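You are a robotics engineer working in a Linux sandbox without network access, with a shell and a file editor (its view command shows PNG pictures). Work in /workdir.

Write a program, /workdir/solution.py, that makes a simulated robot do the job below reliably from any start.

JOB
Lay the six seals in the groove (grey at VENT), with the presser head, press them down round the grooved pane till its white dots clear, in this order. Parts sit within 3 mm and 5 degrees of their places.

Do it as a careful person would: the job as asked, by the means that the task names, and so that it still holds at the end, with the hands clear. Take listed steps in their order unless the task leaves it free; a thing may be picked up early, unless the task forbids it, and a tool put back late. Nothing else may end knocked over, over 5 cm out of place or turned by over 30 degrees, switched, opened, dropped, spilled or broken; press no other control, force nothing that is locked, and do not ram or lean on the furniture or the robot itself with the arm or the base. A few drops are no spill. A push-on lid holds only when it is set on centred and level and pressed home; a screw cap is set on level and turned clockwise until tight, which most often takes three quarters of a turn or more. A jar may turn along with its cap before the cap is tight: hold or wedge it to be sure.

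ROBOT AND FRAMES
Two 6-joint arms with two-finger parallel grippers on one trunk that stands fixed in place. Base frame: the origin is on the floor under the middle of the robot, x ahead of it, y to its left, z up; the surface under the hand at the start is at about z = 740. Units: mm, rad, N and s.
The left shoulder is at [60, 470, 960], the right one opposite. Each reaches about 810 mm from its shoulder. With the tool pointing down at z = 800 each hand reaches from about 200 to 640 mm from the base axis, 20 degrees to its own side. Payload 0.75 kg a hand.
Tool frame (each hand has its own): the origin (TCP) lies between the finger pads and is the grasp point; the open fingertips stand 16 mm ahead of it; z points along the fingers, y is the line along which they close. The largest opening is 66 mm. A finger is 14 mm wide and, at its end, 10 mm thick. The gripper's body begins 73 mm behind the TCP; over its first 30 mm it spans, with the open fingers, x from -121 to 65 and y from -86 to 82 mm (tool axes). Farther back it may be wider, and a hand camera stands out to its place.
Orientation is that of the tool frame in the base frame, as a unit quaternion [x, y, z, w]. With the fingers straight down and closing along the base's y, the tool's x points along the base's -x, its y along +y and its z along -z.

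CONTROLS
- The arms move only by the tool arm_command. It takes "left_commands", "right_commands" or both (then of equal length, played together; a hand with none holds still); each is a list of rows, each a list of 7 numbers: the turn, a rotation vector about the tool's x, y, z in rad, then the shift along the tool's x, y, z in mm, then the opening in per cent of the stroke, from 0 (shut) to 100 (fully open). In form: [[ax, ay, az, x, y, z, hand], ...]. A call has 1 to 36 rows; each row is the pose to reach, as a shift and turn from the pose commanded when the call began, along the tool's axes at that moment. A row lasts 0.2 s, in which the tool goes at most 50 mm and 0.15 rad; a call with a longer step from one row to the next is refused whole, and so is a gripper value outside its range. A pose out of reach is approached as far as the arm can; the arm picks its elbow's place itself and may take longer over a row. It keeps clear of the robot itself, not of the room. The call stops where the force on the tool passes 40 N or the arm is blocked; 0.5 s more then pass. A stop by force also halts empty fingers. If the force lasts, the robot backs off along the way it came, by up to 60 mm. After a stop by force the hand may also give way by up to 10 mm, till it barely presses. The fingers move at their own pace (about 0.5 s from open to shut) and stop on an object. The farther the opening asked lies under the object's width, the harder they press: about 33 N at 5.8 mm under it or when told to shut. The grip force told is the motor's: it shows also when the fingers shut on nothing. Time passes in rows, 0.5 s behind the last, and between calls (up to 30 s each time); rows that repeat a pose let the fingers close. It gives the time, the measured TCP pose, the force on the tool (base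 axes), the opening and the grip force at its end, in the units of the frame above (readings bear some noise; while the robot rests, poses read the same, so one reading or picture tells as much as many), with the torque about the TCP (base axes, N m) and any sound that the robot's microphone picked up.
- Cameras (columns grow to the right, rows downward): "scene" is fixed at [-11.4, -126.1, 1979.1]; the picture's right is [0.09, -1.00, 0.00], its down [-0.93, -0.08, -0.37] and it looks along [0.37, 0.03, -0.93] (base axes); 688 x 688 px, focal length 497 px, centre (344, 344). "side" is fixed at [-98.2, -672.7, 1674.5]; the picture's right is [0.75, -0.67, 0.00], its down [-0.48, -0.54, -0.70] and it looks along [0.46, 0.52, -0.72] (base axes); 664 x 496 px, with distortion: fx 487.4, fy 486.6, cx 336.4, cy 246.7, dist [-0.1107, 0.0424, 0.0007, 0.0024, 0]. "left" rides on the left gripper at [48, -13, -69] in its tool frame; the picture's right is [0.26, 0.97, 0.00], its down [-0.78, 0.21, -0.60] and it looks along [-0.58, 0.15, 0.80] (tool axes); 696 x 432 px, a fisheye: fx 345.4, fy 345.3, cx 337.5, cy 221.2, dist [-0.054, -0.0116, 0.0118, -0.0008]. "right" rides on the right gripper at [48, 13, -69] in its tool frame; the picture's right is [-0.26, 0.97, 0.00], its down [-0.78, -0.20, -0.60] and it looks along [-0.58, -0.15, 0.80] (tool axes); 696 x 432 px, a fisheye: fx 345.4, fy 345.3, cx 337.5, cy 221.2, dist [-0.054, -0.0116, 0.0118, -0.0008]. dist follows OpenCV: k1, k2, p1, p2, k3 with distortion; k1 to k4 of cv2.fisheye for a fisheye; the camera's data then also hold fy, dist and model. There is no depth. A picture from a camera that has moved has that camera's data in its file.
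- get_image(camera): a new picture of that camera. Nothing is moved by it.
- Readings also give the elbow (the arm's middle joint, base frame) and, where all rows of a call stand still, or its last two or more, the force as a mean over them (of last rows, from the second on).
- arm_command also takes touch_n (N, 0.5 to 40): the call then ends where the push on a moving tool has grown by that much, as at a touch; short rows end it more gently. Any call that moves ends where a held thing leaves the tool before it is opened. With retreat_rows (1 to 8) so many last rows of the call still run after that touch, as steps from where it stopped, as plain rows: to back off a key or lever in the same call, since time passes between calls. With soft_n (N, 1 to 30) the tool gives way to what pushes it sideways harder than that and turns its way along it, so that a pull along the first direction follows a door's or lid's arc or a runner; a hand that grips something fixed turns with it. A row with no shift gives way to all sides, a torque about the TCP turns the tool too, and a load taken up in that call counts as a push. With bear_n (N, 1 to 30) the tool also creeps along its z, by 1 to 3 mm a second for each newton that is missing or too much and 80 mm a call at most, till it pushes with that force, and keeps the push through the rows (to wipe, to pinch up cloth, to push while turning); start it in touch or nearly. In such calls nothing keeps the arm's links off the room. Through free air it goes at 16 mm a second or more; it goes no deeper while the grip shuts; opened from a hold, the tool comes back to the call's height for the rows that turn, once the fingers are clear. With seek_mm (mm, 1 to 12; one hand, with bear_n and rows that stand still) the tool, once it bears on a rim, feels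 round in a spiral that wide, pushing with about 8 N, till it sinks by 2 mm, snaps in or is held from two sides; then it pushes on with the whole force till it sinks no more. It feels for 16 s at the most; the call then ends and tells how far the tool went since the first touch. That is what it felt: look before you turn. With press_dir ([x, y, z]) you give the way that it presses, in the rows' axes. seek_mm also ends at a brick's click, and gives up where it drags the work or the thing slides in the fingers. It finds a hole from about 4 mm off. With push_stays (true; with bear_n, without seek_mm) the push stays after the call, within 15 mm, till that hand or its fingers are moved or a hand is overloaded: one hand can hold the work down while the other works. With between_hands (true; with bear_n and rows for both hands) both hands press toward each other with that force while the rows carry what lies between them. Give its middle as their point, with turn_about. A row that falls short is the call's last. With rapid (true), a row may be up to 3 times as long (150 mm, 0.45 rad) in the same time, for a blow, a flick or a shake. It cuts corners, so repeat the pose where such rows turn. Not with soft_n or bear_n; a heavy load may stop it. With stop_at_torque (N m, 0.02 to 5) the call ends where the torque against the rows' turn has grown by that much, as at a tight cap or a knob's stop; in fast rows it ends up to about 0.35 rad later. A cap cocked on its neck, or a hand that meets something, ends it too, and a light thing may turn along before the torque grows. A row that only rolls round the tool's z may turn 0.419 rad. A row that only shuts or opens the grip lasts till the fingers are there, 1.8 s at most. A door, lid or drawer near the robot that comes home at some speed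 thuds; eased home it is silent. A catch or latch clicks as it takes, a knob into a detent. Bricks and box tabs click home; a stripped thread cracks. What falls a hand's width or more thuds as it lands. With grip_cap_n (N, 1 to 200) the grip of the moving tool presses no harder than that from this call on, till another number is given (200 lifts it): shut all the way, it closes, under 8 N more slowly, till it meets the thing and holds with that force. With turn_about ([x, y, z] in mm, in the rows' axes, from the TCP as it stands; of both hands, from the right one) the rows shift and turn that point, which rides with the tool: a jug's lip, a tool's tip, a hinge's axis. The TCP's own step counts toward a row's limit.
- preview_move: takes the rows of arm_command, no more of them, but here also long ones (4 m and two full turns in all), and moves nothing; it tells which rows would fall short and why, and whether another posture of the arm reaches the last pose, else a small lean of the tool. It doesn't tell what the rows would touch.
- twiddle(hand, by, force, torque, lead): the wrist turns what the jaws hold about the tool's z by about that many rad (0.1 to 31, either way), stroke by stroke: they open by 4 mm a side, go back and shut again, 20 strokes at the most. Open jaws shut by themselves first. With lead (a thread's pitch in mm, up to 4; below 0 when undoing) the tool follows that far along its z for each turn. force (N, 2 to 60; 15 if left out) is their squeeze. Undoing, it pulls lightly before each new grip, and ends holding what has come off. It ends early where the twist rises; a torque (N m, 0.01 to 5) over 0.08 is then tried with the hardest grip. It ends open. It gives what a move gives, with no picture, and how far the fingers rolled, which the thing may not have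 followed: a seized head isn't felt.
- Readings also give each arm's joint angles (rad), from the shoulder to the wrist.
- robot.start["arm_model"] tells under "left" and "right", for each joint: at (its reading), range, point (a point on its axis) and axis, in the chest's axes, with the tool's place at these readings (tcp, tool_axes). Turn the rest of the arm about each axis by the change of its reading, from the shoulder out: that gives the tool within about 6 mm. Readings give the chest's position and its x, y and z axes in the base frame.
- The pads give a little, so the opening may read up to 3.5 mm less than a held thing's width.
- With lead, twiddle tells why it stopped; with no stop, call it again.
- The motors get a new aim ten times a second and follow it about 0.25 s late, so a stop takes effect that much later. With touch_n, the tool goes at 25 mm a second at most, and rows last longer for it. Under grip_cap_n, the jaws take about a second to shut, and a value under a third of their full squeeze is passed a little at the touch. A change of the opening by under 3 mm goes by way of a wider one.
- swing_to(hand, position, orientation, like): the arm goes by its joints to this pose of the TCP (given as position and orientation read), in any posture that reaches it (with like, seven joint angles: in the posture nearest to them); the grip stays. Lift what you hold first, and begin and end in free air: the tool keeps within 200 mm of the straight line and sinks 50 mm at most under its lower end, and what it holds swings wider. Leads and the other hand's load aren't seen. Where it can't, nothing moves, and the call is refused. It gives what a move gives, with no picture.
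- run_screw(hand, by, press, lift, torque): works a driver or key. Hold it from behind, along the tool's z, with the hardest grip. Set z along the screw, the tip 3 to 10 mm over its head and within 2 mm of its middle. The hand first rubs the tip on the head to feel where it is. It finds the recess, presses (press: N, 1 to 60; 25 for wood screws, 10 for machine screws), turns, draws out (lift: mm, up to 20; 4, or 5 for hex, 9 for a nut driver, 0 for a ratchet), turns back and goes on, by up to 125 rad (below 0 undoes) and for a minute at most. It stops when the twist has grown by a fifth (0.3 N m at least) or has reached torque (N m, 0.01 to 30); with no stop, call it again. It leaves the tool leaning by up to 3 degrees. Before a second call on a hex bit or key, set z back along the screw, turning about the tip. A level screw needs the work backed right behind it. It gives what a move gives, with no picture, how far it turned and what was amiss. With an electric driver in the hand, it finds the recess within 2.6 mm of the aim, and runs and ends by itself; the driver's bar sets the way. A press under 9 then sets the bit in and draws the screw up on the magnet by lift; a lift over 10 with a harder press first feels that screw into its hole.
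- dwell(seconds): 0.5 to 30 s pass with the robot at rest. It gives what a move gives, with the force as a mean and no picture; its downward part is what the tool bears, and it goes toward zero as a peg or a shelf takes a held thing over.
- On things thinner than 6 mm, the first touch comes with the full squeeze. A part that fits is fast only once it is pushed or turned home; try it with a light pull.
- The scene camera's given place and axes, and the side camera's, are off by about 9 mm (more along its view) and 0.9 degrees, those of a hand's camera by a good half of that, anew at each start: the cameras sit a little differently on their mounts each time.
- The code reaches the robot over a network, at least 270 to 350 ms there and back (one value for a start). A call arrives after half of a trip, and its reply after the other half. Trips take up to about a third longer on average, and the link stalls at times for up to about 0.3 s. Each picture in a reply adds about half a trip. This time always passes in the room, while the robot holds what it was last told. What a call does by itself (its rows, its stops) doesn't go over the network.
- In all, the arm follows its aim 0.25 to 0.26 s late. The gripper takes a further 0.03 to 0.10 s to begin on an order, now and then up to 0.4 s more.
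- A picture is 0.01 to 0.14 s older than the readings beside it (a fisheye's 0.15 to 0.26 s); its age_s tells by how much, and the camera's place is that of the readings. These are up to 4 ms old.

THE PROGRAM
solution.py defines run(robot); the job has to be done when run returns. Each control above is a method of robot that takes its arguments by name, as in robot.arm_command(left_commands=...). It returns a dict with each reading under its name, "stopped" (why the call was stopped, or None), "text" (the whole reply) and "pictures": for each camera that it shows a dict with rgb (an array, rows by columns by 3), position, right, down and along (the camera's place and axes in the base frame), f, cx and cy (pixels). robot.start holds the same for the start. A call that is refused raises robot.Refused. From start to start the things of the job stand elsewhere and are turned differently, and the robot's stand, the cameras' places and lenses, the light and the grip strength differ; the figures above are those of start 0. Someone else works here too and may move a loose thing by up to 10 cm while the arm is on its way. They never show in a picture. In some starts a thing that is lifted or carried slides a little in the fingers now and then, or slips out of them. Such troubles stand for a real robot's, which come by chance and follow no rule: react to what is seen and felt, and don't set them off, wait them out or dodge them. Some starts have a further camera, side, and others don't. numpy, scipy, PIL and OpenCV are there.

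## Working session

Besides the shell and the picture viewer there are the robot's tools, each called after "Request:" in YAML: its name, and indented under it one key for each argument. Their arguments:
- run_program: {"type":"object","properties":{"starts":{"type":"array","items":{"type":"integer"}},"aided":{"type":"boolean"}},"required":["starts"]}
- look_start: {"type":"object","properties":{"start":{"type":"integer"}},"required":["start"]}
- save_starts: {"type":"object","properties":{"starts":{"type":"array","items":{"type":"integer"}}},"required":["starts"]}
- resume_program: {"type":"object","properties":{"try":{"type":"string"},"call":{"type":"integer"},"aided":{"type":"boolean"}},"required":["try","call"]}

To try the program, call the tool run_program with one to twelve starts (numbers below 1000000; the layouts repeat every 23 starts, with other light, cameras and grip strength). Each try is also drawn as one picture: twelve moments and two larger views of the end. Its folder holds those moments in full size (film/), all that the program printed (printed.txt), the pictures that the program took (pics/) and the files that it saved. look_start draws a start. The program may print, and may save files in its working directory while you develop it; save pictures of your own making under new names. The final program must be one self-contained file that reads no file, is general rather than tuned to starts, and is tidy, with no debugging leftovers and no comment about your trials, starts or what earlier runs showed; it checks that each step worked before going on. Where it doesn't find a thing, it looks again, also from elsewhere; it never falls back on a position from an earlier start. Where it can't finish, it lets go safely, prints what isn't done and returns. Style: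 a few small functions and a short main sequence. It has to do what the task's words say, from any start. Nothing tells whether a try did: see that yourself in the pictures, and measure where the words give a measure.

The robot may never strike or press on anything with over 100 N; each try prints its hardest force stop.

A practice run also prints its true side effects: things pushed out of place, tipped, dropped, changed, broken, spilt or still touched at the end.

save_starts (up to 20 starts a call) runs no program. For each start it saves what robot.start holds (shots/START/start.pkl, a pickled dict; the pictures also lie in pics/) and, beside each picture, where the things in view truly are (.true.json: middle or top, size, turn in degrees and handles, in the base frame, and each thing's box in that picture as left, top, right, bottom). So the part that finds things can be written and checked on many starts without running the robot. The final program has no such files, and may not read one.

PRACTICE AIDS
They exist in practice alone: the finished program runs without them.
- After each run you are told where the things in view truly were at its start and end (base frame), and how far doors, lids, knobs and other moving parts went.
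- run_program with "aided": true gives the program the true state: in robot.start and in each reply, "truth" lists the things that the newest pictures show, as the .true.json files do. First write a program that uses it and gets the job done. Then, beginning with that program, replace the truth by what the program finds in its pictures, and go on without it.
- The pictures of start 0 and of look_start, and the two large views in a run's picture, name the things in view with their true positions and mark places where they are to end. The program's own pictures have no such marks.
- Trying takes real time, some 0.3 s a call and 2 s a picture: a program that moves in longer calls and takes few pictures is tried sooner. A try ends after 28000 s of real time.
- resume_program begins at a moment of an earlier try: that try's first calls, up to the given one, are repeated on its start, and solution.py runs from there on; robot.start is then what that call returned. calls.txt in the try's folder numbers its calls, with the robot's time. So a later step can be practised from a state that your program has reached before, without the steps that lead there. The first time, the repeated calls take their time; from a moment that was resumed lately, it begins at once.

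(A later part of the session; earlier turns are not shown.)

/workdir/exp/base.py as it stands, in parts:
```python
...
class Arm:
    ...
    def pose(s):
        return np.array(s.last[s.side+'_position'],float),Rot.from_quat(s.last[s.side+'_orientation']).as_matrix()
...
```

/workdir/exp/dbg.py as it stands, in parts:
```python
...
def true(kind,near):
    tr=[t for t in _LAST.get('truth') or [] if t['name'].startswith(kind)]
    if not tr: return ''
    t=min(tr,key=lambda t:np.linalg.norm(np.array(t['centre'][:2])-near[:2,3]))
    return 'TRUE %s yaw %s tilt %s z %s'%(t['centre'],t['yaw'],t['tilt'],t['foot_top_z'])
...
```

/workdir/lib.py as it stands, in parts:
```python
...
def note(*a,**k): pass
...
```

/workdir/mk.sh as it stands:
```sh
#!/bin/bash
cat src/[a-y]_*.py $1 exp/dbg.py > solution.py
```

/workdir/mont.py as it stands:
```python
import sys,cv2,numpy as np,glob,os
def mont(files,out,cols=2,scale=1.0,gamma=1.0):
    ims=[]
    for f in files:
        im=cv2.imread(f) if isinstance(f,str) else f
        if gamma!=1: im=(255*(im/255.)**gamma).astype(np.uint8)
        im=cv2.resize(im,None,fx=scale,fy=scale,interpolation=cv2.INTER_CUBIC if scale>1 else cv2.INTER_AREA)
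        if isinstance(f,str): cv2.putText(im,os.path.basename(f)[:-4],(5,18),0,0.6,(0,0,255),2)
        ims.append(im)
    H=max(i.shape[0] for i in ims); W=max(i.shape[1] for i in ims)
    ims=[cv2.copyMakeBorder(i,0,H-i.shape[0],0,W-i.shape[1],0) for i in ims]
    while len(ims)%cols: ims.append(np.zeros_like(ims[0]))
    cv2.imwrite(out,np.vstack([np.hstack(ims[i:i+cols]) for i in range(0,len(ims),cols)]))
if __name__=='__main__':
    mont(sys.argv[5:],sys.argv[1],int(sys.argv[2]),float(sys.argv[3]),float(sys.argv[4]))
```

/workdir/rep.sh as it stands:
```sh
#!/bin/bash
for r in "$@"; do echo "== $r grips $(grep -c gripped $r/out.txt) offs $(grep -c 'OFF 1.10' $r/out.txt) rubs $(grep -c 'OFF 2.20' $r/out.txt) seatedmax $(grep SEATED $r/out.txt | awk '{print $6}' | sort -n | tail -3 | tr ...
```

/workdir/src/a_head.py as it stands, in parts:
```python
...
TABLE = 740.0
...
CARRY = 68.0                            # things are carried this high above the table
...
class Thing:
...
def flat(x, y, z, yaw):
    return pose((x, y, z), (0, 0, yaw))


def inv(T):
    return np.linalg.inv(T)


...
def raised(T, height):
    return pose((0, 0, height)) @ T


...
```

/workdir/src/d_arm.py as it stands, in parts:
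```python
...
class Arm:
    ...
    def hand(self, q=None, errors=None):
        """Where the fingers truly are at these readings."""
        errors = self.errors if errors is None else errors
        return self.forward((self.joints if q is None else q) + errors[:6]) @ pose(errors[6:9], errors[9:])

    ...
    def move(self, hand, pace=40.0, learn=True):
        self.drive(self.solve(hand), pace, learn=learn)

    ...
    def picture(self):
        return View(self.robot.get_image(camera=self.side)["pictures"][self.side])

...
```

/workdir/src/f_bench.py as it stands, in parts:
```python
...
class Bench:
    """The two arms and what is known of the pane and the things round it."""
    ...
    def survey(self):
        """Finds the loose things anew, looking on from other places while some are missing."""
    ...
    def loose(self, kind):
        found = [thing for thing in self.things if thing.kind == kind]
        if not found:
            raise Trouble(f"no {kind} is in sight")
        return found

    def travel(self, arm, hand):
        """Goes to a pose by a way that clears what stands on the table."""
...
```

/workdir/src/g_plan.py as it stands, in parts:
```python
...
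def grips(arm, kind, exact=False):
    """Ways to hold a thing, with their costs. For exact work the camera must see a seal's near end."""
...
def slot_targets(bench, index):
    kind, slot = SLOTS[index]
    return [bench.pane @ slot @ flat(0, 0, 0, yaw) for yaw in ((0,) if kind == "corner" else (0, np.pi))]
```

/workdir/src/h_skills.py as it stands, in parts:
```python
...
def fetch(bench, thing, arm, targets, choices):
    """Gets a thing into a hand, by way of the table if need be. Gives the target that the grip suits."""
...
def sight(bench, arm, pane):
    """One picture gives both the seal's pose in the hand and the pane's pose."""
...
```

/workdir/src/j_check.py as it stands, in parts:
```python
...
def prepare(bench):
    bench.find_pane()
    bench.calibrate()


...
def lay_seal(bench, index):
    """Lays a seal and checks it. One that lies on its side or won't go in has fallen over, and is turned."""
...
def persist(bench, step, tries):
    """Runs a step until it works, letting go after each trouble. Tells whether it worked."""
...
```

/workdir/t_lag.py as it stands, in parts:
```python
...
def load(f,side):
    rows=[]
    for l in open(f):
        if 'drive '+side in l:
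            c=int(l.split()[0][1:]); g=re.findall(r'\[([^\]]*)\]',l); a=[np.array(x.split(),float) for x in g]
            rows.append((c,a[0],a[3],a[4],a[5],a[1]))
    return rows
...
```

```bash
cd /workdir && sed -n 176,211p runs/026_start43/out.txt | cut -c1-260; echo; grep -nE "===|TROUBLE|PLAN|STOP|SEATED|gripped|OFFERED" runs/026_start36/out.txt | cut -c1-60,130-230 | head -150
```

```text
#155 t413 [v42] measure corner 0.85 80 [-1.74  1.93 -1.14 -0.01 -0.   -0.04] [281.54  10.41 737.97] TRUE [279.0, 14.0, 748.0] yaw -24.0 tilt 180 z [740.0, 756.0]
#156 t415     drive l [298.  -8. 786.] bow 0.00 err [ 2.8 -1.6  0.6] [-0.1 -0.3  0.3] way [  0   4  22   8 -43 -35] dq [ -2   6 -14  -4   4   5] lag [  2   1  13  20  -9 -14] F [ 2 -4  3] w 26.30
#157 t416     drive l [296.  -7. 786.] bow 0.00 err [ 1.  -0.5  0.1] [-0.  -0.1 -0.1] way [ 2 -6 14  4 -4 -5] dq [-1  3 -5 -1  2 -2] lag [  4 -44  14  19  -8  -9] F [  9 -14  -6] w 26.30
#158 t419     drive l [294.  -5. 758.] bow 0.00 err [-0.8  1.4 -1.9] [0.3 0.1 0.3] way [  1  44  10   1 -53   1] dq [ 0  2  3 -1  1  6] lag [ 1  1  9 19 -8 -9] F [ 1 -1  3] w 26.30
#159 t420  gripped 11.90 [-1.17  1.57 -2.93]
#160 t423     drive l [293.  -3. 827.] bow 0.00 err [-1.   2.2  0.3] [ 0.3  0.1 -0.1] way [   0 -117  -29    0  145    1] dq [ 0 -5  8  0  3 -2] lag [  1 -39  -9  16  -3  -8] F [-2  4 -6] w 11.90
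#161 t423 [v43] held 0.91 67 [ 2.   -0.17 -2.12  0.07  0.92  3.66]
#162 t428     drive l [290. 380. 829.] bow 0 err [ 3.2 -3.7  2.1] [-0.6 -0.7 -0. ] way [ -726  -783  1311   -10  -539 -2637] dq [ 4 -4 -6  9 -6 -4] lag [ -6 -11  12   4  -3  -9] F [10 -5 -3] w 11.90
#163 t428 [v44] held 0.93 68 [ 1.46 -0.24 -2.    0.15  1.32  3.24]
#163 t428 [v45] pane 0.98 110 [ 0.04 -0.48  0.23 -0.    0.    0.  ]
#164 t432     drive l [288. 381. 807.] bow 0.00 err [ 1.6 -0.8  0.4] [-0.4 -0.4  0.3] way [-17  74  21  33 -80  14] dq [-2 -1  0  7 -8 -2] lag [-1 16  9  6  2 -2] F [ 2 -2  4] w 11.90
#165 t432 [v46] held 0.93 71 [-1.44 -0.32 -2.04  0.09 -0.07  1.15]
#165 t432 [v47] pane 0.97 114 [-0.29  0.28  0.42 -0.   -0.   -0.  ]
#166 t435     drive l [267. 404. 806.] bow 0.00 err [-0.3 -0.5 -1. ] [-0.2  0.1 -0. ] way [-42 -64  90 -50 -19 -44] dq [-1  4  1  6 -5 -6] lag [ -2 -14   8  -2   3  -4] F [ 9 -4 -4] w 11.80
#167 t436     drive l [266. 405. 802.] bow 0.00 err [-0.8  0.7 -0.6] [ 0.1 -0.2 -0.1] way [ -3  17   1   0 -17  -2] dq [ 0 -1  6 -5 -7  2] lag [-2 16  3  8  8 -9] F [ 3 -2  6] w 11.90
#168 t437     drive l [265. 405. 801.] bow 0.00 err [-2.1  1.  -1. ] [ 0.   0.3 -0. ] way [ 2  1 -4  0  4  4] dq [-2  1  5  2  0 -4] lag [  5   1 -10   3  12   4] F [-4  3 -4] w 11.90
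#169 t438     drive l [265. 405. 802.] bow 0.00 err [-1.9  0.5 -0.5] [ 0.1  0.4 -0.2] way [ 1 -1 -5  0  1  2] dq [ 1  1  2  0  5 -2] lag [ 3  1 -9  4  6  3] F [-4  2 -5] w 11.90
#170 t439     drive l [266. 404. 802.] bow 0.00 err [-1.4 -0.  -0.3] [0.1 0.3 0.4] way [-1 -1 -2  0 -4  2] dq [ 3  1  1 -2  4 12] lag [ -2   1  -9   6  -1 -10] F [-4  3 -3] w 11.90
#171 t440     drive l [267. 404. 802.] bow 0.00 err [-0.3 -0.3 -0. ] [0.1 0.1 0.3] way [-2  0 -1 -1 -4 -9] dq [ 2  1 -1 -2  2  9] lag [ -5   0  -8   7  -1 -22] F [-3  0 -4] w 11.90
#172 t442     drive l [270. 404. 793.] bow 0.00 err [ 2.5 -0.8  1.4] [-0.1 -0.5 -0.3] way [ -2  47   5   0 -49  -6] dq [ 1 -4 -4 -3 -1 -1] lag [ -5  17   7   9   1 -18] F [ 3 -2  8] w 11.90
#173 t443     drive l [270. 404. 792.] bow 0.00 err [ 2.4 -0.7  1.2] [-0.1 -0.3 -0.2] way [ 0  3  6  0 -4  4] dq [ 0 -2 -5  0  1 -3] lag [-1 17  9  7  0 -8] F [4 0 6] w 11.90
#174 t444     drive l [269. 403. 791.] bow 0.00 err [ 1.9 -0.9  0.2] [-0.3 -0.4 -0.3] way [ 0  2  5  0 -1  4] dq [ -1   0  -2   5  -6 -11] lag [-1 15  8  2  7  1] F [ 3 -2  7] w 11.90
#175 t445     drive l [267. 404. 792.] bow 0.00 err [-0.2 -0.   0.4] [0.1 0.  0.3] way [-1 -1  2  0  6  4] dq [ 1 -2  0 -2  3  9] lag [ -5  -8   8   7   7 -12] F [ 7 -3 -6] w 11.90
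#176 t446     drive l [268. 405. 786.] bow 0.00 err [0.9 0.2 4. ] [-0.1 -0.4 -0. ] way [ -1  42   2   0 -41  -6] dq [ -2 -19   0  -2  11  -1] lag [  0  35   7   8  -9 -15] F [-3  2 33] w 11.90
#176 t446  OFF 1.10 [[-0.9, -0.2, 3.2], [-0.8, 0.4, 3.0], [-0.3, 0.8, 3.0]] [-3.  2. 33.]
#177 t448  STOP stopped in row 2 (left hand): the force on the tool passed its limit at 52 N (the readings are from after the stop); the commanded pose is now the measured one [0.4, -0.4, 5.7] [-0.3, 0.5, 0.3]
#177 t448  TROUBLE stopped in row 2 (left hand): the force on the tool passed its limit at 52 N (the readings are from after the stop); the commanded pose is now the measured one
#178 t450     drive l [264. 405. 863.] bow 0.00 err [-3.5  1.  -3.5] [-0.1  0.9 -0.6] way [   0 -300  -83    5  382   -7] dq [ -5   8   8   9  -1 -21] lag [  4 -18 -12   0  11   6] F [-1  1 -8] w 11.80
#179 t455     drive l [294.  -4. 863.] bow 0 err [ 0.1  2.6 -3.5] [0.8 0.1 0.2] way [  787   936 -1409     7   464  2687] dq [-1  5  4 -4  4  3] lag [  4  -3 -12   7   5   5] F [-8 17 -1] w 11.80
#180 t455 [v48] held 0.91 67 [ 2.51 -0.01 -1.92 -0.08  4.26  4.45]
#181 t459     drive l [294.  -6. 764.] bow 0.00 err [-1.5  0.7  1.1] [ 0.5 -0.1  0.1] way [  21  126  123  -68 -301  131] dq [ 4 -2  0 -6  9  8] lag [-1  2  1  6 -8 -1] F [ 3 -4  3] w 11.80
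#182 t461     drive l [294.  -7. 757.] bow 0.00 err [-1.1 -0.3  3.5] [ 0.1 -0.1  0.1] way [ -4  21   0   6 -28  -6] dq [ 3 -7  0 -3  7  5] lag [ -6   8  -5  11 -12 -10] F [-6  8 12] w 11.80
#184 t465     drive l [294.  -7. 807.] bow 0.00 err [-0.4 -0.   0.7] [ 0.  -0.1  0. ] way [  0 -89 -13   4 102  -8] dq [ 1 -2  1 -2  0  3] lag [ -2 -43 -11  10   2  -7] F [-1  4 -7] w 24.90
#186 t475     drive l [ 97. 760. 987.] bow 0 err [ 3.9  1.4 -2.6] [-0.3 -0.8 -0.4] way [-2584  -958   778    60   225 -1077] dq [ 3 10 -1 15 -6 -9] lag [ -6 -33   3  -7   8   4] F [ 2 10  2] w 24.90
#187 t475  survey [('corner', [275.0, 18.0, 740.0]), ('corner', [361.0, 520.0, 740.0]), ('straight', [264.0, -33.0, 740.0]), ('vent', [282.0, 621.0, 740.0]), ('presser', [447.0, -48.0, 740.0])] {}
#187 t475  === SLOT 2

51:#37 t121  PLAN corner left 0.04 [-26.   5.  22.] lean 30.
58:#44 t133  gripped 11.30 [ 0.04  0.6  -1.1 ]
65:#52 t161 [v17] OFFERED [ 315.61   11.94 1003.28]
69:#56 t170  gripped 12.20 [-1.32  0.41 -0.21]
81:#71 t208  PLAN straight right 3.05 [-4. -0. 22.] lean 0.0
86:#76 t218  gripped 10.70 [ 0.31 -0.86 -1.06]
98:#90 t255  PLAN straight left 0.00 [27. -0. 22.] lean 30.0
104:#96 t267  gripped 10.50 [ 0.05 -0.06  0.18]
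111:#103 t293 [v27] OFFERED [321.02   8.43 920.31]
116:#108 t304  gripped 14.60 [-0.88  0.72  0.97]
125:#119 t333  === GO
128:#122 t340  === SLOT 0
132:#124 t352  PLAN corner left 0.00 [-0.  0. 22.] lean 0.00
139:#131 t363  gripped 11.60 [-0.67 -0.16 -0.22]
159:#147 t392 [v37] SEATED 0 0.53 [0.5 0.5 0.6 0.6 0.6 0.4 0w -46.0 tilt 0 z [766.0, 781.0]
160:#147 t392  === SLOT 1
164:#149 t400  PLAN corner left 0.00 [-0.  0. 22.] lean 0.00
167:#151 t403  TROUBLE the corner is not where it was
171:#155 t412  === SLOT 1
175:#157 t423  PLAN corner left 0.00 [-0.  0. 22.] lean 0.00
181:#163 t434  gripped 11.80 [ 1.14 -1.46  0.41]
203:#181 t464 [v48] SEATED 1 0.21 [ 6.9  0.2 -0.  -0.  -0.1 147.0, 774.0] yaw -135.0 tilt 0 z [766.0, 781.0]
204:#181 t464  === SLOT 2
208:#184 t474  PLAN corner left 0.53 [-16.   2.  22.] lean 0
213:#189 t483  gripped 11.50 [-0.81  0.4  -0.12]
233:#207 t521 [v57] SEATED 2 0.22 [0.1 0.2 0.1 0.1 0.2 0.1 0w 44.0 tilt 0 z [766.0, 781.0]
234:#207 t521  === SLOT 3
238:#211 t536  PLAN corner left 0.30 [-12.   1.  22.] lean 0
244:#217 t546  gripped 10.70 [-0.58 -0.08 -0.96]
269:#238 t586 [v66] SEATED 3 4.40 [5.5 5.2 4.9 4.6 4.4 3.8 3w -46.0 tilt 178 z [766.0, 786.0]
273:#240 t589 [v68] SEATED 3 4.32 [5.3 5.2 4.6 4.5 4.2 4.  3w -46.0 tilt 178 z [766.0, 786.0]
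277:#242 t594 [v70] SEATED 3 4.42 [5.3 5.4 5.  4.8 4.4 3.9 3w -46.0 tilt 178 z [766.0, 786.0]
281:#244 t600  PLAN corner left 0.00 [26.  5. 22.] lean 30.0
286:#250 t615  gripped 11.90 [-0.82  0.53 -1.59]
293:#259 t652 [v75] OFFERED [338.7   17.79 991.72]
298:#264 t662  gripped 11.40 [-0.57  0.43 -0.59]
311:#281 t710  PLAN corner left 0.00 [-0.  0. 22.] lean 0.00
316:#286 t718  gripped 11.30 [ 0.09  2.15 -2.81]
337:#303 t748 [v85] SEATED 3 0.37 [ 0.6  0.6  0.5  0.4  0.3 148.0, 774.0] yaw 135.0 tilt 0 z [766.0, 781.0]
338:#303 t748  === SLOT 4
342:#305 t753  PLAN straight left 0.14 [ 8. -0. 22.] lean 0.
347:#310 t763  gripped 14.10 [ 0.6  -0.3  -1.73]
358:#321 t785  PLAN straight left 3.01 [-0.  0. 22.] lean 0.
366:#329 t798  gripped 14.50 [ 0.08  0.79 -3.08]
377:#340 t821  PLAN straight left 0.00 [27. -0. 22.] lean 30
383:#346 t832  gripped 14.30 [ 0.67 -0.49 -1.09]
390:#353 t856 [v98] OFFERED [322.83  10.15 921.69]
395:#358 t866  gripped 11.00 [-0.52 -0.01 -1.3 ]
408:#374 t912  PLAN straight left 0.13 [ 8. -0. 22.] lean 0.
413:#379 t923  gripped 11.20 [-0.    0.59 -0.82]
436:#398 t957 [v108] SEATED 4 3.65 [4.1 4.  3.7 7.4 3.3 3.  8 z [766.0, 786.0]
440:#400 t960 [v110] SEATED 4 3.18 [3.5 3.6 3.5 3.1 4.6 6.1 8 z [766.0, 786.0]
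444:#402 t964 [v112] SEATED 4 3.34 [ 4.2 -6.3  3.7  3.4  3.391.0 tilt 178 z [766.0, 786.0]
448:#404 t972  PLAN straight left 0.00 [-27.   0.  22.] lean
454:#411 t988  gripped 10.90 [ 0.07  0.52 -0.96]
461:#418 t1014 [v117] OFFERED [328.83  14.06 992.87]
465:#422 t1024  gripped 10.80 [-0.78 -0.8  -1.9 ]
478:#439 t1071  PLAN straight left 0.82 [ 9.  0. 22.] lean -
484:#445 t1082  gripped 10.60 [-0.82  0.46  0.31]
503:#460 t1113 [v127] SEATED 4 4.09 [4.9 4.5 4.1 8.1 3.4 2.8 z [766.0, 786.0]
507:#462 t1116 [v129] SEATED 4 3.81 [ 5.1  4.6  4.1  3.7  5.-90.0 tilt 2 z [766.0, 786.0]
511:#464 t1120 [v131] SEATED 4 3.72 [ 5.  -3.2  4.1  3.7  3.-90.0 tilt 2 z [766.0, 786.0]
515:#466 t1127  PLAN straight left 0.00 [-27.   0.  22.] lea
521:#473 t1144  gripped 10.80 [-0.03  0.08 -0.24]
528:#480 t1167 [v136] OFFERED [327.26  17.01 995.5 ]
533:#485 t1177  gripped 11.10 [-0.99  0.52  0.28]
546:#502 t1225  PLAN straight left 0.82 [ 9.  0. 22.] lean -
551:#507 t1234  gripped 11.20 [-0.42  0.42 -2.48]
597:#545 t1306 [v150] SEATED 4 5.76 [6.7 6.4 5.9 7.5 5.1 4.478 z [766.0, 786.0]
601:#547 t1309 [v152] SEATED 4 5.48 [ 6.6  6.2  5.7  5.2  5.-89.0 tilt 178 z [766.0, 786.0]
605:#549 t1313 [v154] SEATED 4 5.22 [ 7.1 -3.3  6.1  5.4  4.-89.0 tilt 178 z [766.0, 786.0]
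609:#551 t1320  PLAN straight left 0.00 [-27.   0.  22.] lea
615:#558 t1337  gripped 11.20 [ 0.03  2.04 -2.34]
622:#565 t1363 [v159] OFFERED [324.68  14.69 992.03]
626:#569 t1373  gripped 10.80 [ 0.12 -0.35  0.6 ]
635:#581 t1404  TROUBLE a straight seal does not go into the
638:#584 t1412  === SLOT 4
642:#587 t1424  PLAN straight left 0.82 [ 9.  0. 22.] lean -
651:#596 t1438  gripped 10.60 [-0.35  0.38  0.13]
673:#614 t1472 [v169] SEATED 4 3.90 [4.6 4.4 3.9 7.9 3.4 2.8 z [766.0, 786.0]
677:#616 t1476 [v171] SEATED 4 3.56 [4.3 4.  3.9 3.6 4.7 6.2 z [766.0, 786.0]
681:#618 t1480 [v173] SEATED 4 3.77 [ 4.9 -3.1  4.2  3.8  3.-90.0 tilt 2 z [766.0, 786.0]
685:#620 t1486  PLAN straight left 0.00 [-27.   0.  22.] lea
690:#626 t1501  gripped 10.90 [ 0.16  0.9  -0.83]
697:#633 t1523 [v178] OFFERED [326.8   15.62 995.82]
701:#637 t1532  gripped 11.00 [-1.31 -0.42  0.54]
714:#654 t1580  PLAN straight left 0.82 [ 9.  0. 22.] lean -
719:#659 t1589  gripped 11.10 [-0.39  1.09 -0.25]
739:#675 t1620 [v188] SEATED 4 4.75 [5.5 5.3 4.7 8.2 4.3 3.678 z [766.0, 786.0]
743:#677 t1623 [v190] SEATED 4 4.42 [ 5.5  5.5  5.   4.4  4.-90.0 tilt 178 z [766.0, 786.0]
747:#679 t1627 [v192] SEATED 4 4.74 [ 6.  -4.6  5.3  4.8  4.-90.0 tilt 178 z [766.0, 786.0]
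751:#681 t1634  PLAN straight left 0.00 [-27.   0.  22.] lea
757:#688 t1650  gripped 11.20 [-0.97  1.19 -2.11]
764:#696 t1673 [v197] OFFERED [327.57  15.42 991.15]
768:#700 t1682  gripped 10.80 [-0.23  0.6  -0.77]
781:#717 t1730  PLAN straight left 0.82 [ 9.  0. 22.] lean -
788:#724 t1742  gripped 10.80 [ 0.41 -0.44 -0.23]
808:#740 t1772 [v207] SEATED 4 4.36 [5.1 4.5 4.2 7.4 3.3 3.  z [766.0, 786.0]
812:#742 t1775 [v209] SEATED 4 3.84 [ 5.   4.8  4.3  3.8  4.-89.0 tilt 2 z [766.0, 786.0]
816:#744 t1780 [v211] SEATED 4 3.88 [ 5.4 -3.   4.5  3.9  3.-89.0 tilt 2 z [766.0, 786.0]
820:#746 t1786  PLAN straight left 0.00 [-27.   0.  22.] lea
825:#752 t1802  gripped 10.90 [ 0.81 -1.08 -0.73]
832:#759 t1826 [v216] OFFERED [328.33  15.62 995.16]
836:#763 t1836  gripped 10.90 [-1.04  1.   -0.12]
849:#780 t1884  PLAN straight left 0.82 [ 9.  0. 22.] lean -
854:#785 t1893  gripped 11.00 [ 0.86 -0.94 -1.69]
874:#801 t1924 [v226] SEATED 4 3.89 [4.4 4.3 3.8 6.5 3.3 2.878 z [766.0, 786.0]
878:#803 t1927 [v228] SEATED 4 3.33 [ 4.   3.9  3.9  3.4  5.-90.0 tilt 178 z [766.0, 786.0]
882:#805 t1932 [v230] SEATED 4 3.60 [ 4.6 -6.   3.9  3.6  3.-90.0 tilt 178 z [766.0, 786.0]
886:#807 t1939  PLAN straight left 0.00 [-27.   0.  22.] lea
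891:#813 t1955  gripped 10.80 [-1.26  2.26 -1.37]
894:#815 t1956  TROUBLE the straight has slid in the fingers
906:#828 t1993  PLAN straight left 0.00 [-0.  0. 22.] lean 0
912:#834 t2016  gripped 11.50 [-0.02  0.2  -0.67]
920:#842 t2032  === SLOT 4
924:#844 t2036  PLAN straight left 0.13 [-8.  0. 22.] lean 0
929:#849 t2046  gripped 11.20 [-0.02 -0.58 -1.67]
976:#888 t2118 [v251] SEATED 4 5.22 [5.9 5.7 5.2 7.6 4.5 4. 78 z [766.0, 786.0]
980:#890 t2121 [v253] SEATED 4 4.73 [ 5.7  5.2  4.8  4.6  4.-89.0 tilt 178 z [766.0, 786.0]
984:#892 t2125 [v255] SEATED 4 4.90 [ 6.4 -4.1  5.4  5.1  4.-89.0 tilt 178 z [766.0, 786.0]
988:#894 t2133  PLAN straight left 0.00 [27. -0. 22.] lean 3
993:#899 t2144  gripped 11.40 [-0.87  0.32 -0.87]
1000:#907 t2174 [v260] OFFERED [329.2   16.81 993.9 ]
1005:#912 t2184  gripped 11.00 [0.17 0.49 0.39]
1018:#929 t2233  PLAN straight left 0.13 [ 8. -0. 22.] lean 
1023:#934 t2242  gripped 11.10 [ 0.45 -1.74  0.3 ]
1042:#949 t2274 [v270] SEATED 4 0.56 [0.5 0.6 0.8 7.7 0.7 0. z [766.0, 781.0]
1043:#949 t2274  === SLOT 5
1047:#951 t2281  PLAN vent left 0.13 [-8.  0. 22.] lean 0.00
1052:#956 t2290  gripped 10.80 [-0.46 -0.29 -1.74]
1074:#975 t2323 [v279] SEATED 5 0.31 [0.1 0.1 0.2 0.3 0.3 0. z [766.0, 781.0]
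1078:#978 t2333 [v281] SEATED 0 0.54 [0.6 0.5 0.5 0.6 0.3 0. yaw -45.0 tilt 0 z [766.0, 781.0]
1082:#980 t2339 [v283] SEATED 1 0.56 [0.6 0.7 0.6 0.6 0.6 0. yaw -136.0 tilt 0 z [766.0, 781.0]
1086:#983 t2348 [v285] SEATED 2 0.33 [0.1 0.3 0.2 0.3 0.3 0. yaw 44.0 tilt 0 z [766.0, 781.0]
1090:#986 t2359 [v287] SEATED 3 0.58 [0.5 0.8 0.7 0.7 0.7 0. yaw 135.0 tilt 0 z [766.0, 781.0]
1094:#989 t2368 [v289] SEATED 4 0.57 [0.6 0.5 0.9 8.  0.6 0. z [766.0, 781.0]
1098:#992 t2377 [v291] SEATED 5 0.33 [0.2 0.2 0.2 0.3 0.3 0. z [766.0, 781.0]
1099:#992 t2377  === PRESS [0, 1, 2, 3, 4, 5]
1104:#997 t2397  PLAN presser right 3.47 [-8. -5. 34.] lean 
1110:#1003 t2411  gripped 31.20 [ 0.46 -0.69 -1.4 ]
1122:#1016 t2447  PLAN presser left 0.00 [-0.  0. 30.] lean 
1128:#1022 t2460  gripped 31.20 [-0.78 -0.48  2.05]
1238:#1118 t2644  === RETURN
1244:#1124 t2665  PLAN presser right 0.94 [-8. -5. 34.] lean
1252:#1132 t2679  gripped 30.90 [0.35 0.75 1.15]
```

```bash
cd /workdir && sed -n 478,512p runs/026_start36/out.txt | cut -c1-250; echo; sed -n 1018,1042p runs/026_start36/out.txt | cut -c1-250
```

```text
#439 t1071  PLAN straight left 0.82 [ 9.  0. 22.] lean -12.00 36.00 [474. 262. 766.]
#440 t1075     drive l [268.  11. 794.] bow 0 err [ 1.1  3.1 -1.3] [ 0.5 -0.3 -0.3] way [ -10  135  -29   29 -124  -27] dq [-1 -2 10 -9 -2 -3] lag [  1  13 -26  19   5  -4] F [-7 13  2] w 65.50
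#441 t1075 [v120] measure straight 1.00 84 [ 0.07  0.07  0.45 -0.   -0.   -0.  ] [271.81   0.79 741.24] TRUE [263.0, 1.0, 748.0] yaw -61.0 tilt 0 z [740.0, 755.0]
#442 t1077     drive l [268.   7. 788.] bow 0.00 err [ 0.9 -1.6 -1.4] [ 0.2 -0.2 -0.3] way [  1  11  -7   9 -10   0] dq [  2  11 -16  -6   7   0] lag [ 4  1 -6 22 -2 -1] F [-7 18  2] w 35.70
#443 t1080     drive l [268.   6. 765.] bow 0.00 err [ 0.5 -2.6  1. ] [-0.1 -0.1  0.1] way [ -2  34  21   6 -56  -1] dq [  2   7 -17  -1   9   5] lag [-2 -2 18 20 -8 -6] F [ 2 -5  4] w 35.70
#444 t1081     drive l [266.   9. 763.] bow 0.00 err [-1.1  0.9 -0.7] [0.1 0.1 0.1] way [-2 -7 17  1 -9 -5] dq [ 1 -1  5  1 -1  3] lag [ -2 -42   9  18  -3  -9] F [  8 -19  -5] w 35.70
#445 t1082  gripped 10.60 [-0.82  0.46  0.31]
#446 t1085     drive l [266.  11. 829.] bow 0.00 err [-1.   1.8 -1.6] [0.2 0.1 0.2] way [   0 -105  -32    0  137    3] dq [ 0 -4 13  1 -6  4] lag [  1 -40 -12  15   9  -5] F [ 0  2 -7] w 10.60
#447 t1085 [v121] held 1.00 54 [-0.91 -0.14 -0.25  0.04  0.3  -0.01]
#448 t1089     drive l [447. 268. 834.] bow 0 err [ 0.3 -3.3  3.2] [-0.8 -0.2  0.1] way [-578 -303  561 -220 -346 -997] dq [ 2 -6 -4 11 -1 -3] lag [ -3 -29   7   3  -1  -6] F [12 -9 -4] w 10.60
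#449 t1089 [v122] held 0.85 46 [-0.9  -0.13 -0.19  0.04  0.41 -0.01]
#449 t1089 [v123] pane 0.93 66 [ 0.41 -0.97 -0.13  0.    0.   -0.  ]
#450 t1092     drive l [448. 269. 815.] bow 0.00 err [ 1.1 -1.9  2.6] [-0.4  0.   0.1] way [ -5  39  16  -9 -48   4] dq [-1 -2 -9  8  7 -4] lag [-1 10 13 -2 -8  3] F [ 3 -2  4] w 10.60
#451 t1092 [v124] held 1.00 54 [-0.89 -0.13 -0.22  0.04  0.27  0.  ]
#451 t1092 [v125] pane 0.84 41 [ 0.42  0.43  0.26 -0.    0.   -0.  ]
#452 t1095     drive l [474. 272. 812.] bow 0.00 err [-1.7  0.7 -0.4] [ 0.   0.1 -0.4] way [ -32   70 -119   -6   48  -39] dq [ 1 -4  9 -1 -4 -5] lag [ -2  12 -10   2   6  -2] F [-13   6   1] w 10.60
#453 t1096     drive l [475. 271. 808.] bow 0.00 err [-0.4 -0.3  0.4] [ 0.  -0.1  0. ] way [-1 13 -7  0 -6  6] dq [ 1 -2  2 -1 -1  3] lag [-3 11 -9  5 -2  0] F [-9  5  3] w 10.60
#454 t1098     drive l [475. 271. 796.] bow 0.00 err [-0.  -0.4 -0.4] [ 0.   0.1 -0.1] way [ -2  23   1   0 -21   1] dq [ 1  2 -2  1  1 -1] lag [-3  9  5  4 -4  3] F [-4  2  3] w 10.60
#455 t1099     drive l [476. 271. 792.] bow 0.00 err [ 1.1 -0.9  4.4] [-0.1 -0.3 -0.1] way [ -1  16   4  -1 -20   4] dq [ 1 -8 -3  0  5 -2] lag [-3 17  7  4 -9  4] F [ 0 -1 12] w 10.60
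#455 t1099  OFF 1.10 [[-0.9, -1.0, 3.6], [-0.9, -1.1, 3.4], [-0.9, -1.1, 3.2]] [ 0. -1. 12.]
#456 t1104  OFF 2.20 [[-1.2, -1.0, 0.7], [-1.2, -0.7, 1.0], [-1.2, -0.4, 1.4]] [-5.  0. 13.]
#458 t1108     drive l [478. 268. 838.] bow 0.00 err [ 0.6 -1.4  0.8] [-0.1 -0.2 -0.2] way [  0 -89 -27  10 114 -24] dq [ 2 -1 -2  0 -2 -2] lag [ -2 -31  -5   7   6  -4] F [-1  1 -7] w 23.90
#459 t1113     drive l [408. 261. 857.] bow 0 err [ 2.3 -0.4  3.9] [-0.2 -0.6  0.2] way [ 168 -413  729 -582 -719 2306] dq [-1 -6 -4 -8  4  8] lag [  3 -21   8  10  -7  -6] F [ 9 -8 -4] w 65.50
#460 t1113 [v126] pane 0.97 34 [ 1.5   0.33 -0.03  0.   -0.    0.  ]
#460 t1113  SHADE 4 0.03 0.28
#460 t1113 [v127] SEATED 4 4.09 [4.9 4.5 4.1 8.1 3.4 2.8 2.5 2.1 5.8 1.2 0.8 0.6] TRUE [468.0, 258.0, 776.0] yaw -90.0 tilt 2 z [766.0, 786.0]
#461 t1116     drive l [369. 320. 900.] bow 0 err [ 1.2 -2.7  2.2] [-0.3 -0.6  0. ] way [ -284  -333   239   933  -121 -1589] dq [ 8 -2 -2 -7 -8 13] lag [-10 -15   8  18   4 -23] F [ 9 -6 -1] w 65.50
#462 t1116 [v128] pane 1.00 47 [ 0.73 -0.17 -0.34  0.    0.    0.  ]
#462 t1116  SHADE 4 0.03 0.30
#462 t1116 [v129] SEATED 4 3.81 [ 5.1  4.6  4.1  3.7  5.7 -5.4  2.5  2.1  1.8  1.5  0.8  7.4] TRUE [468.0, 258.0, 776.0] yaw -90.0 tilt 2 z [766.0, 786.0]
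#463 t1120     drive l [413. 230. 849.] bow 0 err [-1.   3.3 -3.7] [0.7 0.8 0.4] way [ 401  526 -534 -827  533 2013] dq [-4  8 -1  9  9 -9] lag [ 2  6 -3  1 -2 -3] F [-5  8  2] w 65.50
#464 t1120 [v130] pane 1.00 33 [ 0.62  0.12  0.31 -0.    0.    0.  ]
#464 t1120  SHADE 4 0.03 0.25
#464 t1120 [v131] SEATED 4 3.72 [ 5.  -3.2  4.1  3.7  3.4  3.1  7.5  2.1  1.7  1.2  1.   0.4] TRUE [468.0, 258.0, 776.0] yaw -90.0 tilt 2 z [766.0, 786.0]
#465 t1127     drive l [474. 283. 887.] bow 0 err [-0.6 -0.5 -1. ] [-0.1  0.2 -0.2] way [ -389    51  -334   666   271 -2912] dq [ 0  2  0  4  1 -6] lag [-5  7 -4  6  1 -8] F [-13   6  -2] w 65.50

#929 t2233  PLAN straight left 0.13 [ 8. -0. 22.] lean 0.00 36.00 [474. 262. 766.]
#930 t2236     drive l [274.   2. 797.] bow 0 err [1.6 0.4 3.1] [ 0.3 -0.1  0.1] way [  -7    2  232   11 -447  -18] dq [-2 -2 -8 -4 13  2] lag [  0   1  19  17 -21 -10] F [ 1 -4  4] w 66.00
#931 t2236 [v263] measure straight 1.00 84 [ 0.49  0.25  1.14 -0.   -0.   -0.  ] [277.09  -5.47 741.83] TRUE [268.0, -5.0, 748.0] yaw 120.0 tilt 0 z [740.0, 755.0]
#932 t2238     drive l [274.   2. 790.] bow 0.00 err [1.3 0.1 0.5] [-0.3 -0.3 -0.1] way [  1   9  13   4 -27  -4] dq [-1 -4  6 -3 -9 -1] lag [ 3  4 10 18 -8 -8] F [ 2 -5  3] w 36.00
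#933 t2240     drive l [274.  -0. 764.] bow 0.00 err [ 1.3 -1.6  0.8] [-0.5 -0.3  0.1] way [  1  52  -1   3 -43   1] dq [ -1  -2   1  -1 -10   1] lag [ 5  3  1 17 -1 -2] F [0 2 3] w 36.00
#934 t2242  gripped 11.10 [ 0.45 -1.74  0.3 ]
#935 t2244     drive l [272.   1. 829.] bow 0.00 err [-1.1  1.1 -1.3] [ 0.4 -0.  -0.1] way [   0 -112  -30    0  143    0] dq [ 2  2  2 -4  4  2] lag [  0 -45   0  18  -1  -8] F [-1  3 -6] w 11.10
#936 t2244 [v264] held 1.00 56 [-0.13 -0.17  0.57 -0.    0.67 -0.08]
#937 t2249     drive l [445. 264. 834.] bow 0 err [-1.  -3.4  4.5] [-0.8 -0.1 -0. ] way [ -662  -243   440    13  -196 -1185] dq [  3 -11   1  13   1  -4] lag [ -4 -25  11   5  -7  -5] F [12 -8 -2] w 11.10
#938 t2249 [v265] held 0.86 48 [-0.29 -0.27  0.34  0.04 -1.11  0.34]
#938 t2249 [v266] pane 0.94 58 [ 1.07 -0.81  0.14 -0.    0.   -0.  ]
#939 t2252     drive l [445. 267. 809.] bow 0.00 err [-2.3  0.4 -3.3] [0.  0.4 0.1] way [  4  53  -5 -31 -32  26] dq [ 0  4  6  4 -3 -1] lag [ 2  7 -6  0 -3  0] F [-10   6   2] w 11.10
#940 t2252 [v267] held 1.00 56 [-0.1  -0.16  0.62 -0.01  0.66 -0.04]
#940 t2252 [v268] pane 0.85 47 [ 0.02  0.49  0.12 -0.    0.01  0.  ]
#941 t2255     drive l [476. 268. 812.] bow 0.00 err [-0.2  0.5 -0.1] [ 0.1  0.1 -0.1] way [ -45   57 -118   36   45  -72] dq [ 0  0  0 -1  2 -2] lag [-2  9 -3  8  0 -6] F [-13   6   0] w 11.10
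#942 t2256     drive l [476. 268. 808.] bow 0.00 err [ 0.7 -0.1  1. ] [-0.  -0.1 -0.1] way [  1  10   1   0 -12   3] dq [ 0 -1 -2  0  2 -3] lag [ 3 10 11  5 -8  3] F [-1  1  2] w 11.10
#943 t2258     drive l [476. 268. 797.] bow 0.00 err [ 0.7 -0.3  0.6] [-0.1 -0.   0.2] way [  1  23   6   0 -25   2] dq [ 0  1 -4  1  2  2] lag [ 1  9 13  4 -9  0] F [ 3 -2  5] w 11.10
#944 t2260     drive l [477. 267. 791.] bow 0.00 err [ 1.1 -0.7  4.1] [-0.2 -0.1  0.2] way [  0  17   7   0 -23  -3] dq [ 0 -6 -5  2  9  3] lag [  1  15  16   3 -16  -9] F [ 3  0 13] w 11.10
#944 t2260  OFF 1.10 [[-0.8, -1.2, 3.2], [-0.8, -1.0, 3.2], [-0.8, -0.8, 3.1]] [ 3.  0. 13.]
#945 t2265  OFF 2.20 [[-0.4, -0.3, 0.1], [-0.4, -0.1, 0.2], [-0.4, 0.0, 0.2]] [-3.  1. 11.]
#947 t2269     drive l [475. 268. 836.] bow 0.00 err [-0.6  0.4 -0.3] [-0.  -0.  -0.2] way [  0 -93 -29  -2 121   4] dq [ 0 -2  5  0 -4 -4] lag [  1 -31  -5   2   3   5] F [-2  1 -7] w 24.10
#948 t2274     drive l [407. 262. 856.] bow 0 err [ 1.3 -0.2  3.2] [-0.1 -0.5  0. ] way [ 251 -340  608 -797 -556 2475] dq [ 0 -7 -1 -9  2  8] lag [  2 -21  12  12 -10  -7] F [ 9 -7 -4] w 65.30
#949 t2274 [v269] pane 1.00 34 [ 1.56  0.08  0.07  0.   -0.    0.  ]
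#949 t2274  SHADE 4 0.03 0.30
#949 t2274 [v270] SEATED 4 0.56 [0.5 0.6 0.8 7.7 0.7 0.8 0.5 0.7 5.7 0.5 0.8 0.6] TRUE [468.0, 259.0, 774.0] yaw 90.0 tilt 0 z [766.0, 781.0]
```

```bash
cd /workdir && cat lib.py; cat sub.py; ls; ls runs/026_start36 runs/025_start44 runs/023_start44; du -sh runs
```

```text
import pickle,glob,sys,os
for _f in sorted(glob.glob('/workdir/src/[a-y]_*.py')): exec(compile(open(_f).read(),_f,'exec'))
np.set_printoptions(precision=2, suppress=True, linewidth=200)
from mont import mont
def oldpics(run):
    out=[]
    for e in pickle.load(open(run+'/log.pkl','rb')):
        if e['kind']=='pic':
            v=View(e['reply']['pictures'][e['cam']]); v.e=e; v.raw=e['reply']['pictures'][e['cam']]['rgb']; out.append(v)
    return out
def draw(v,items,s=2,gamma=0.7,hid=True):
    im=(255*(np.clip(v.raw,0,255)/255.)**gamma).astype(np.uint8)[:,:,::-1].copy()
    if hid: im[v.hidden>0]=im[v.hidden>0]//2+np.array([60,0,60],np.uint8)
    im=cv2.resize(im,None,fx=s,fy=s,interpolation=cv2.INTER_CUBIC)
    for T,ol in items:
        P=ol(inv(T)@v.camera[:,3])[0]
        for p in v.project(P,T): cv2.circle(im,tuple(np.round(((p+.5)*s-.5)*16).astype(int).tolist()),20,(0,0,255),-1,cv2.LINE_AA,4)
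    return im
def tool(r,side):
    T=np.eye(4);T[:3,:3]=Rotation.from_quat(r[side+'_orientation']).as_matrix();T[:3,3]=r[side+'_position'];return T
class Fake:
    def __init__(s,k): s.start=pickle.load(open('/workdir/shots/%d/start.pkl'%k,'rb'))
def truth(k): return json.load(open('/workdir/shots/%d/pics/000_scene.true.json'%k))['things']
import json,time
def note(*a,**k): pass
def runviews(run):
    out={}
    for e in pickle.load(open(run+'/views.pkl','rb')):
        out[e['n']]=e
    return out
def loadview(run,e):
    calls=[int(l.split()[0]) for l in open(run+'/calls.txt') if 'get_image' in l]
    files=[x[:-5] for x in sorted(glob.glob(run+'/pics/*.json'),key=lambda x:int(os.path.basename(x).split('_')[0])) if not os.path.basename(x).startswith('000') and 'true' not in x]
    f=files[e['index']] if 'index' in e else files[calls.index(e['call'][0])]; p=json.load(open(f+'.json')); p['rgb']=cv2.imread(f+'.png')[:,:,::-1].copy()
    v=View(p); v.raw=p['rgb']; v.camera=e['camera']; v.hidden=np.unpackbits(e['hidden'])[:v.hidden.size].reshape(v.hidden.shape); v.e=e
    return v
def show(run,ns,cols=2,s=1.4,crop=None):
    E=runviews(run); ims=[]
    for n in ns:
        v=loadview(run,E[n]); im=draw(v,[(T,(lambda eye,P=P:[P])) for T,P in E[n]['items']],s)
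        if crop: im=im[int(crop[0]*s):int(crop[1]*s),int(crop[2]*s):int(crop[3]*s)].copy()
        cv2.putText(im,'%d %s'%(n,E[n]['tag']),(5,20),0,0.7,(0,0,255),2); ims.append(im)
    mont(ims,'v/a.png',cols)
def sub(f,a,b,n=1):
    f='/workdir/src/'+f if '/' not in f else f
    s=open(f).read(); assert s.count(a)>=1,(f,a); open(f,'w').write(s.replace(a,b) if n==0 else s.replace(a,b,n))
__pycache__
cal1.py
cal2.py
cal3.py
cal4.py
camlib.py
exp
fing1.py
fing2.py
fing3.py
kin.py
lib.py
mk.sh
mont.py
p1.py
p2.py
p3.py
p4.py
p5.py
pics
rep.sh
runs
seal1.py
shots
solution.py
src
src_bak1
src_bak2
src_bak3
start0
sub.py
t_body.py
t_body2.py
t_cal.py
t_col.py
t_dots.py
t_fing.py
t_fing2.py
t_hand.py
t_lag.py
t_ph.py
t_plan.py
t_search.py
t_seat.py
t_vent.py
track.py
v
runs/023_start44:
calls.txt
film.png
out.txt
printed.txt
solution.py
views.pkl

runs/025_start44:
calls.txt
film.png
out.txt
printed.txt
solution.py
views.pkl

runs/026_start36:
calls.txt
film.png
out.txt
printed.txt
solution.py
views.pkl
317M	runs
```

```bash
cd /workdir && sed -n 452,460p runs/026_start36/calls.txt | cut -c1-600; ls exp; sed -n 1,60p exp/e12.py; for r in runs/023_* runs/021_*; do ./rep.sh $r; done 2>/dev/null | cut -c1-170
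```

```text
452 1095.2 s arm_command
453 1096.3 s arm_command
454 1097.6 s arm_command
455 1098.9 s arm_command
456 1104.2 s arm_command
457 1105.8 s arm_command
458 1108.1 s arm_command
459 1113.0 s arm_command
460 1113.3 s get_image
base.py
base2.py
dbg.py
e1.py
e10.py
e10b.py
e11.py
e12.py
e13.py
e14.py
e15.py
e2.py
e3.py
e4.py
e5.py
e6.py
e7.py
e8.py
e8b.py
e9.py
e9b.py
none.py
res.py
def run(robot):
    import pickle
    rng=np.random.default_rng(0); out=[]
    for side in ('right','left'):
        arm=Arm(robot,side); n=0
        while n<450:
            p=[rng.uniform(130,330),rng.uniform(-200,200),rng.uniform(760,900)]
            if n%3==0: p=[rng.uniform(130,420),arm.shoulder[1]+rng.uniform(-260,260),rng.uniform(760,900)]
            T=pose(p)@downward(rng.uniform(-np.pi,np.pi),rng.choice([-24,-12,0,12,24,35,45])*DEG)
            if arm.strain(T)==np.inf: continue
            n+=1
            S=inv(arm.aim)@T
            r=robot.preview_move(**{side+'_commands':[[*map(float,turn_of(S)),*map(float,S[:3,3]),100]]})
            out.append((side,T,arm.joints_for(T),r['text']))
    pickle.dump(out,open('prev.pkl','wb'))
    from collections import Counter
    import re
    for t,c in Counter(re.sub(r'-?[0-9.]+','#',o[3]) for o in out).most_common(8): print(c,t[:330])
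== runs/023_start34 grips 9 offs 6 rubs 2 seatedmax 0.54 0.95 0.98  gripz -1.53 2.26 
#69 t184  TROUBLE the corner is not where it was
#131 t323  TROUBLE stopped in row 5 (left hand): the force on the tool changed by as much as was asked; the commanded pose now lie
== runs/023_start36 grips 10 offs 6 rubs 3 seatedmax 0.64 0.68 0.76  gripz -2.35 1.5 
== runs/023_start38 grips 6 offs 3 rubs 3 seatedmax 3.62 3.73 4.48  gripz -1.49 0.18 
#36 t117  TROUBLE the corner is not where it was
#52 t157  TROUBLE the corner can't be made out in the fingers
#86 t241  TROUBLE a corner seal does not sit in the groove
#131 t357  TROUBLE a corner seal does not sit in the groove
#175 t470  TROUBLE a corner seal does not sit in the groove
== runs/023_start40 grips 11 offs 6 rubs 2 seatedmax 0.28 0.31 0.39  gripz -2.41 1.08 
#37 t138  TROUBLE the corner is not where it was
== runs/023_start41 grips 0 offs 0 rubs 0 seatedmax  gripz 
#31 t86  TROUBLE no way was found to take the vent
#32 t86  TROUBLE no way was found to take the vent
#33 t86  TROUBLE no way was found to take the vent
#34 t86  TROUBLE no way was found to take the vent
#35 t86  TROUBLE no way was found to take the vent
== runs/023_start42 grips 11 offs 6 rubs 2 seatedmax 0.34 0.45 0.46  gripz -2.44 2.24 
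#117 t306  TROUBLE stopped in row 4 (left hand): the force on the tool changed by as much as was asked; the commanded pose now lie
#132 t353  TROUBLE stopped in row 2 (left hand): the force on the tool changed by as much as was asked; the commanded pose now lie
#274 t699  TROUBLE stopped in row 3 (left hand): the force on the tool changed by as much as was asked; the commanded pose now lie
== runs/023_start43 grips 9 offs 6 rubs 2 seatedmax 0.54 1.25 1.25  gripz -1.93 2.47 
== runs/023_start44 grips 9 offs 6 rubs 3 seatedmax 0.53 0.56 0.58  gripz -2.92 2.38 
== runs/021_start29 grips 12 offs 6 rubs 2 seatedmax 0.38 0.61 0.72  gripz -2.3 2.14 
#90 t239  TROUBLE stopped in row 1 (left hand): the force on the tool changed by as much as was asked; the commanded pose now lies
== runs/021_start33 grips 13 offs 9 rubs 6 seatedmax 0.39 0.61 0.64  gripz -2.42 1.89 
#213 t510  TROUBLE stopped in row 2 (left hand): the force on the tool passed its limit at 40 N (the readings are from after the s
== runs/021_start34 grips 0 offs 0 rubs 0 seatedmax  gripz 
#31 t91  TROUBLE the right hand's camera can't make out the fingers
#58 t164  TROUBLE the right hand's camera can't make out the fingers
#85 t234  TROUBLE the right hand's camera can't make out the fingers
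== runs/021_start35 grips 13 offs 6 rubs 5 seatedmax 0.62 1.79 1.83  gripz -2.75 4.33 
#259 t651  TROUBLE stopped in row 1 (right hand): the held thing left the tool; the commanded pose is now the measured one
#310 t795  TROUBLE stopped in row 7 (left hand): the held thing left the tool; the commanded pose is now the measured one
== runs/021_start36 grips 12 offs 6 rubs 3 seatedmax 0.44 0.56 0.64  gripz -1.18 292.29 
#193 t429  TROUBLE the vent is not where it was
#201 t446  TROUBLE the vent is not where it was
#209 t463  TROUBLE the vent is not where it was
#403 t895  TROUBLE the fingers missed the presser
#443 t1040  TROUBLE the fingers missed the presser
#487 t1203  TROUBLE the fingers missed the presser
#497 t1218  TROUBLE the presser is not where it was
== runs/021_start37 grips 11 offs 6 rubs 0 seatedmax 0.51 0.81 5.45  gripz -0.88 2.64 
#362 t807  TROUBLE stopped in row 8 (right hand): the held thing left the tool; the commanded pose is now the measured one
== runs/021_start38 grips 10 offs 6 rubs 1 seatedmax 0.78 7.41 7.55  gripz -1.79 130.65 
#343 t772  TROUBLE the fingers missed the presser
#360 t825  TROUBLE the fingers missed the presser
#369 t849  TROUBLE the presser is not where it was
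#417 t953  TROUBLE the presser is not where it was
== runs/021_start39 grips 16 offs 7 rubs 3 seatedmax 0.96 0.98 1.06  gripz -2.77 2.35 
#93 t244  TROUBLE the corner is not as it was in the fingers
#403 t949  TROUBLE some dots did not clear
```

```bash
cd /workdir && cat exp/res.py; echo ----; sed -n 1,80p exp/e10b.py
```

```text
def restore(robot,run,k):
    st=pickle.load(open('/workdir/runs/%s/state.pkl'%run,'rb'))
    now=robot.start
    robot.start=pickle.load(open('/workdir/shots/%d/start.pkl'%k,'rb'))
    bench=Bench(robot)
    bench.pane,bench.ground,bench.allowed=st['pane'],st['ground'],st['allowed']
    bench.things=[Thing(*t) for t in st['things']]
    bench.laid={i:Thing(k,bench.pane@s) for i,(k,s) in enumerate(SLOTS)}
    for a in bench.arms:
        d=[x for x in st['arms'] if x['side']==a.side][0]
        for key,v in d.items(): setattr(a,key,v)
        a.read(now)
    return bench
----
def run(robot):
    bench=restore(robot,'014_start0',0)
    arm=bench.arms[0]
    arm.opening=STROKE
    for i,(kind,slot) in enumerate(SLOTS):
        st=side_views(bench,arm,i)
        for hand in st[:1]+st[2:3]+st[6:7]:
            bench.travel(arm,hand)
            note('SEATED',i,excess_height(arm.look(),kind,bench.pane@slot))
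    for hand in bench.viewpoints(arm,3):
        bench.travel(arm,hand)
        note('dots',view=arm.look(),items=[(bench.pane,pane_outline)])
    bench.park(arm)
    note('scene',view=bench.fixed_view('scene'))
    note('side',view=bench.fixed_view('side'))
```

```bash
cd /workdir && cat > exp/state.py <<'EOF'
def save_state(bench, name, **more):
    import copy
    b = copy.copy(bench); b.robot = None
    b.arms = [copy.copy(a) for a in bench.arms]
    for a in b.arms: a.robot = None
    def plain(x):
        if isinstance(x, Thing): return ('T', id(x), x.kind, x.pose)
        if isinstance(x, Arm): return ('A', {k: plain(v) for k, v in x.__dict__.items() if k != 'lens'})
        if isinstance(x, list): return [plain(v) for v in x]
        if isinstance(x, dict): return {k: plain(v) for k, v in x.items()}
        return x
    pickle.dump((plain(b.__dict__), plain(more), bench.robot.start), open(name, 'wb'))
    note("=== SAVED", name)
def load_state(robot, path):
    d, more, start = pickle.load(open(path, 'rb'))
    now, robot.start = robot.start, start
    bench = Bench(robot); things = {}
    arms = {a.side: a for a in bench.arms}
    def back_(x):
        if isinstance(x, tuple) and x[0] == 'T': return things.setdefault(x[1], Thing(x[2], x[3]))
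        if isinstance(x, tuple) and x[0] == 'A':
            a = arms[x[1]['side']]
            a.__dict__.update({k: back_(v) for k, v in x[1].items() if k != 'robot'}); return a
        if isinstance(x, list): return [back_(v) for v in x]
        if isinstance(x, dict): return {k: back_(v) for k, v in x.items()}
        return x
    bench.__dict__.update({k: v for k, v in back_(d).items() if k != 'robot'})
    return bench, back_(more)
def truth_at(arm, kind, place):
    arm.picture()
    return true(kind, place)
EOF
cat > exp/e16b.py <<'EOF'
def trials(bench, arm, target, biases, how):
    slot = inv(bench.pane) @ target
    beside = flat(*-28 * np.sign(slot[:3, 1] @ slot[:3, 3]) * slot[:2, 1], 0, 0) @ slot
    pane = bench.pane
    for along, across in biases:
        arm.move(raised(pane @ beside, 24) @ inv(arm.held), 10)
        held, pane = sight(bench, arm, pane)
        arm.held = held
        place = pane @ slot @ pose((along, across, 0))
        try:
            ok = how(arm, held, place)
        except Trouble as t:
            ok = str(t)[:70]
        note("RESULT", along, across, ok, truth_at(arm, arm.load.kind, place))
        arm.move(raised(arm.hand(), 26), 8, learn=False)
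EOF
cat > exp/e16a.py <<'EOF'
def run(robot):
    bench = Bench(robot)
    prepare(bench)
    def corners(bench):
        bench.survey()
        for i in range(4):
            if i not in bench.laid: lay_seal(bench, i)
    persist(bench, corners, 4)
    arm = bench.arms[0]
    targets = slot_targets(bench, 4)
    seal = bench.loose("straight")[0]
    target = fetch(bench, seal, arm, targets, grips(arm, "straight", exact=True))
    slot = inv(bench.pane) @ target
    beside = flat(*-28 * np.sign(slot[:3, 1] @ slot[:3, 3]) * slot[:2, 1], 0, 0) @ slot
    bench.travel(arm, raised(bench.pane @ beside, TABLE + CARRY - target[2, 3]) @ inv(arm.held))
    save_state(bench, "state.pkl", target=target)
    trials(bench, arm, target, [(a, c) for c in (0, -1, 1) for a in (0, -1, 1, -2, 2)], insert)
EOF
cat exp/state.py exp/e16b.py exp/e16a.py > exp/e16.py; ./mk.sh exp/e16.py
```

```text
(no output)
```

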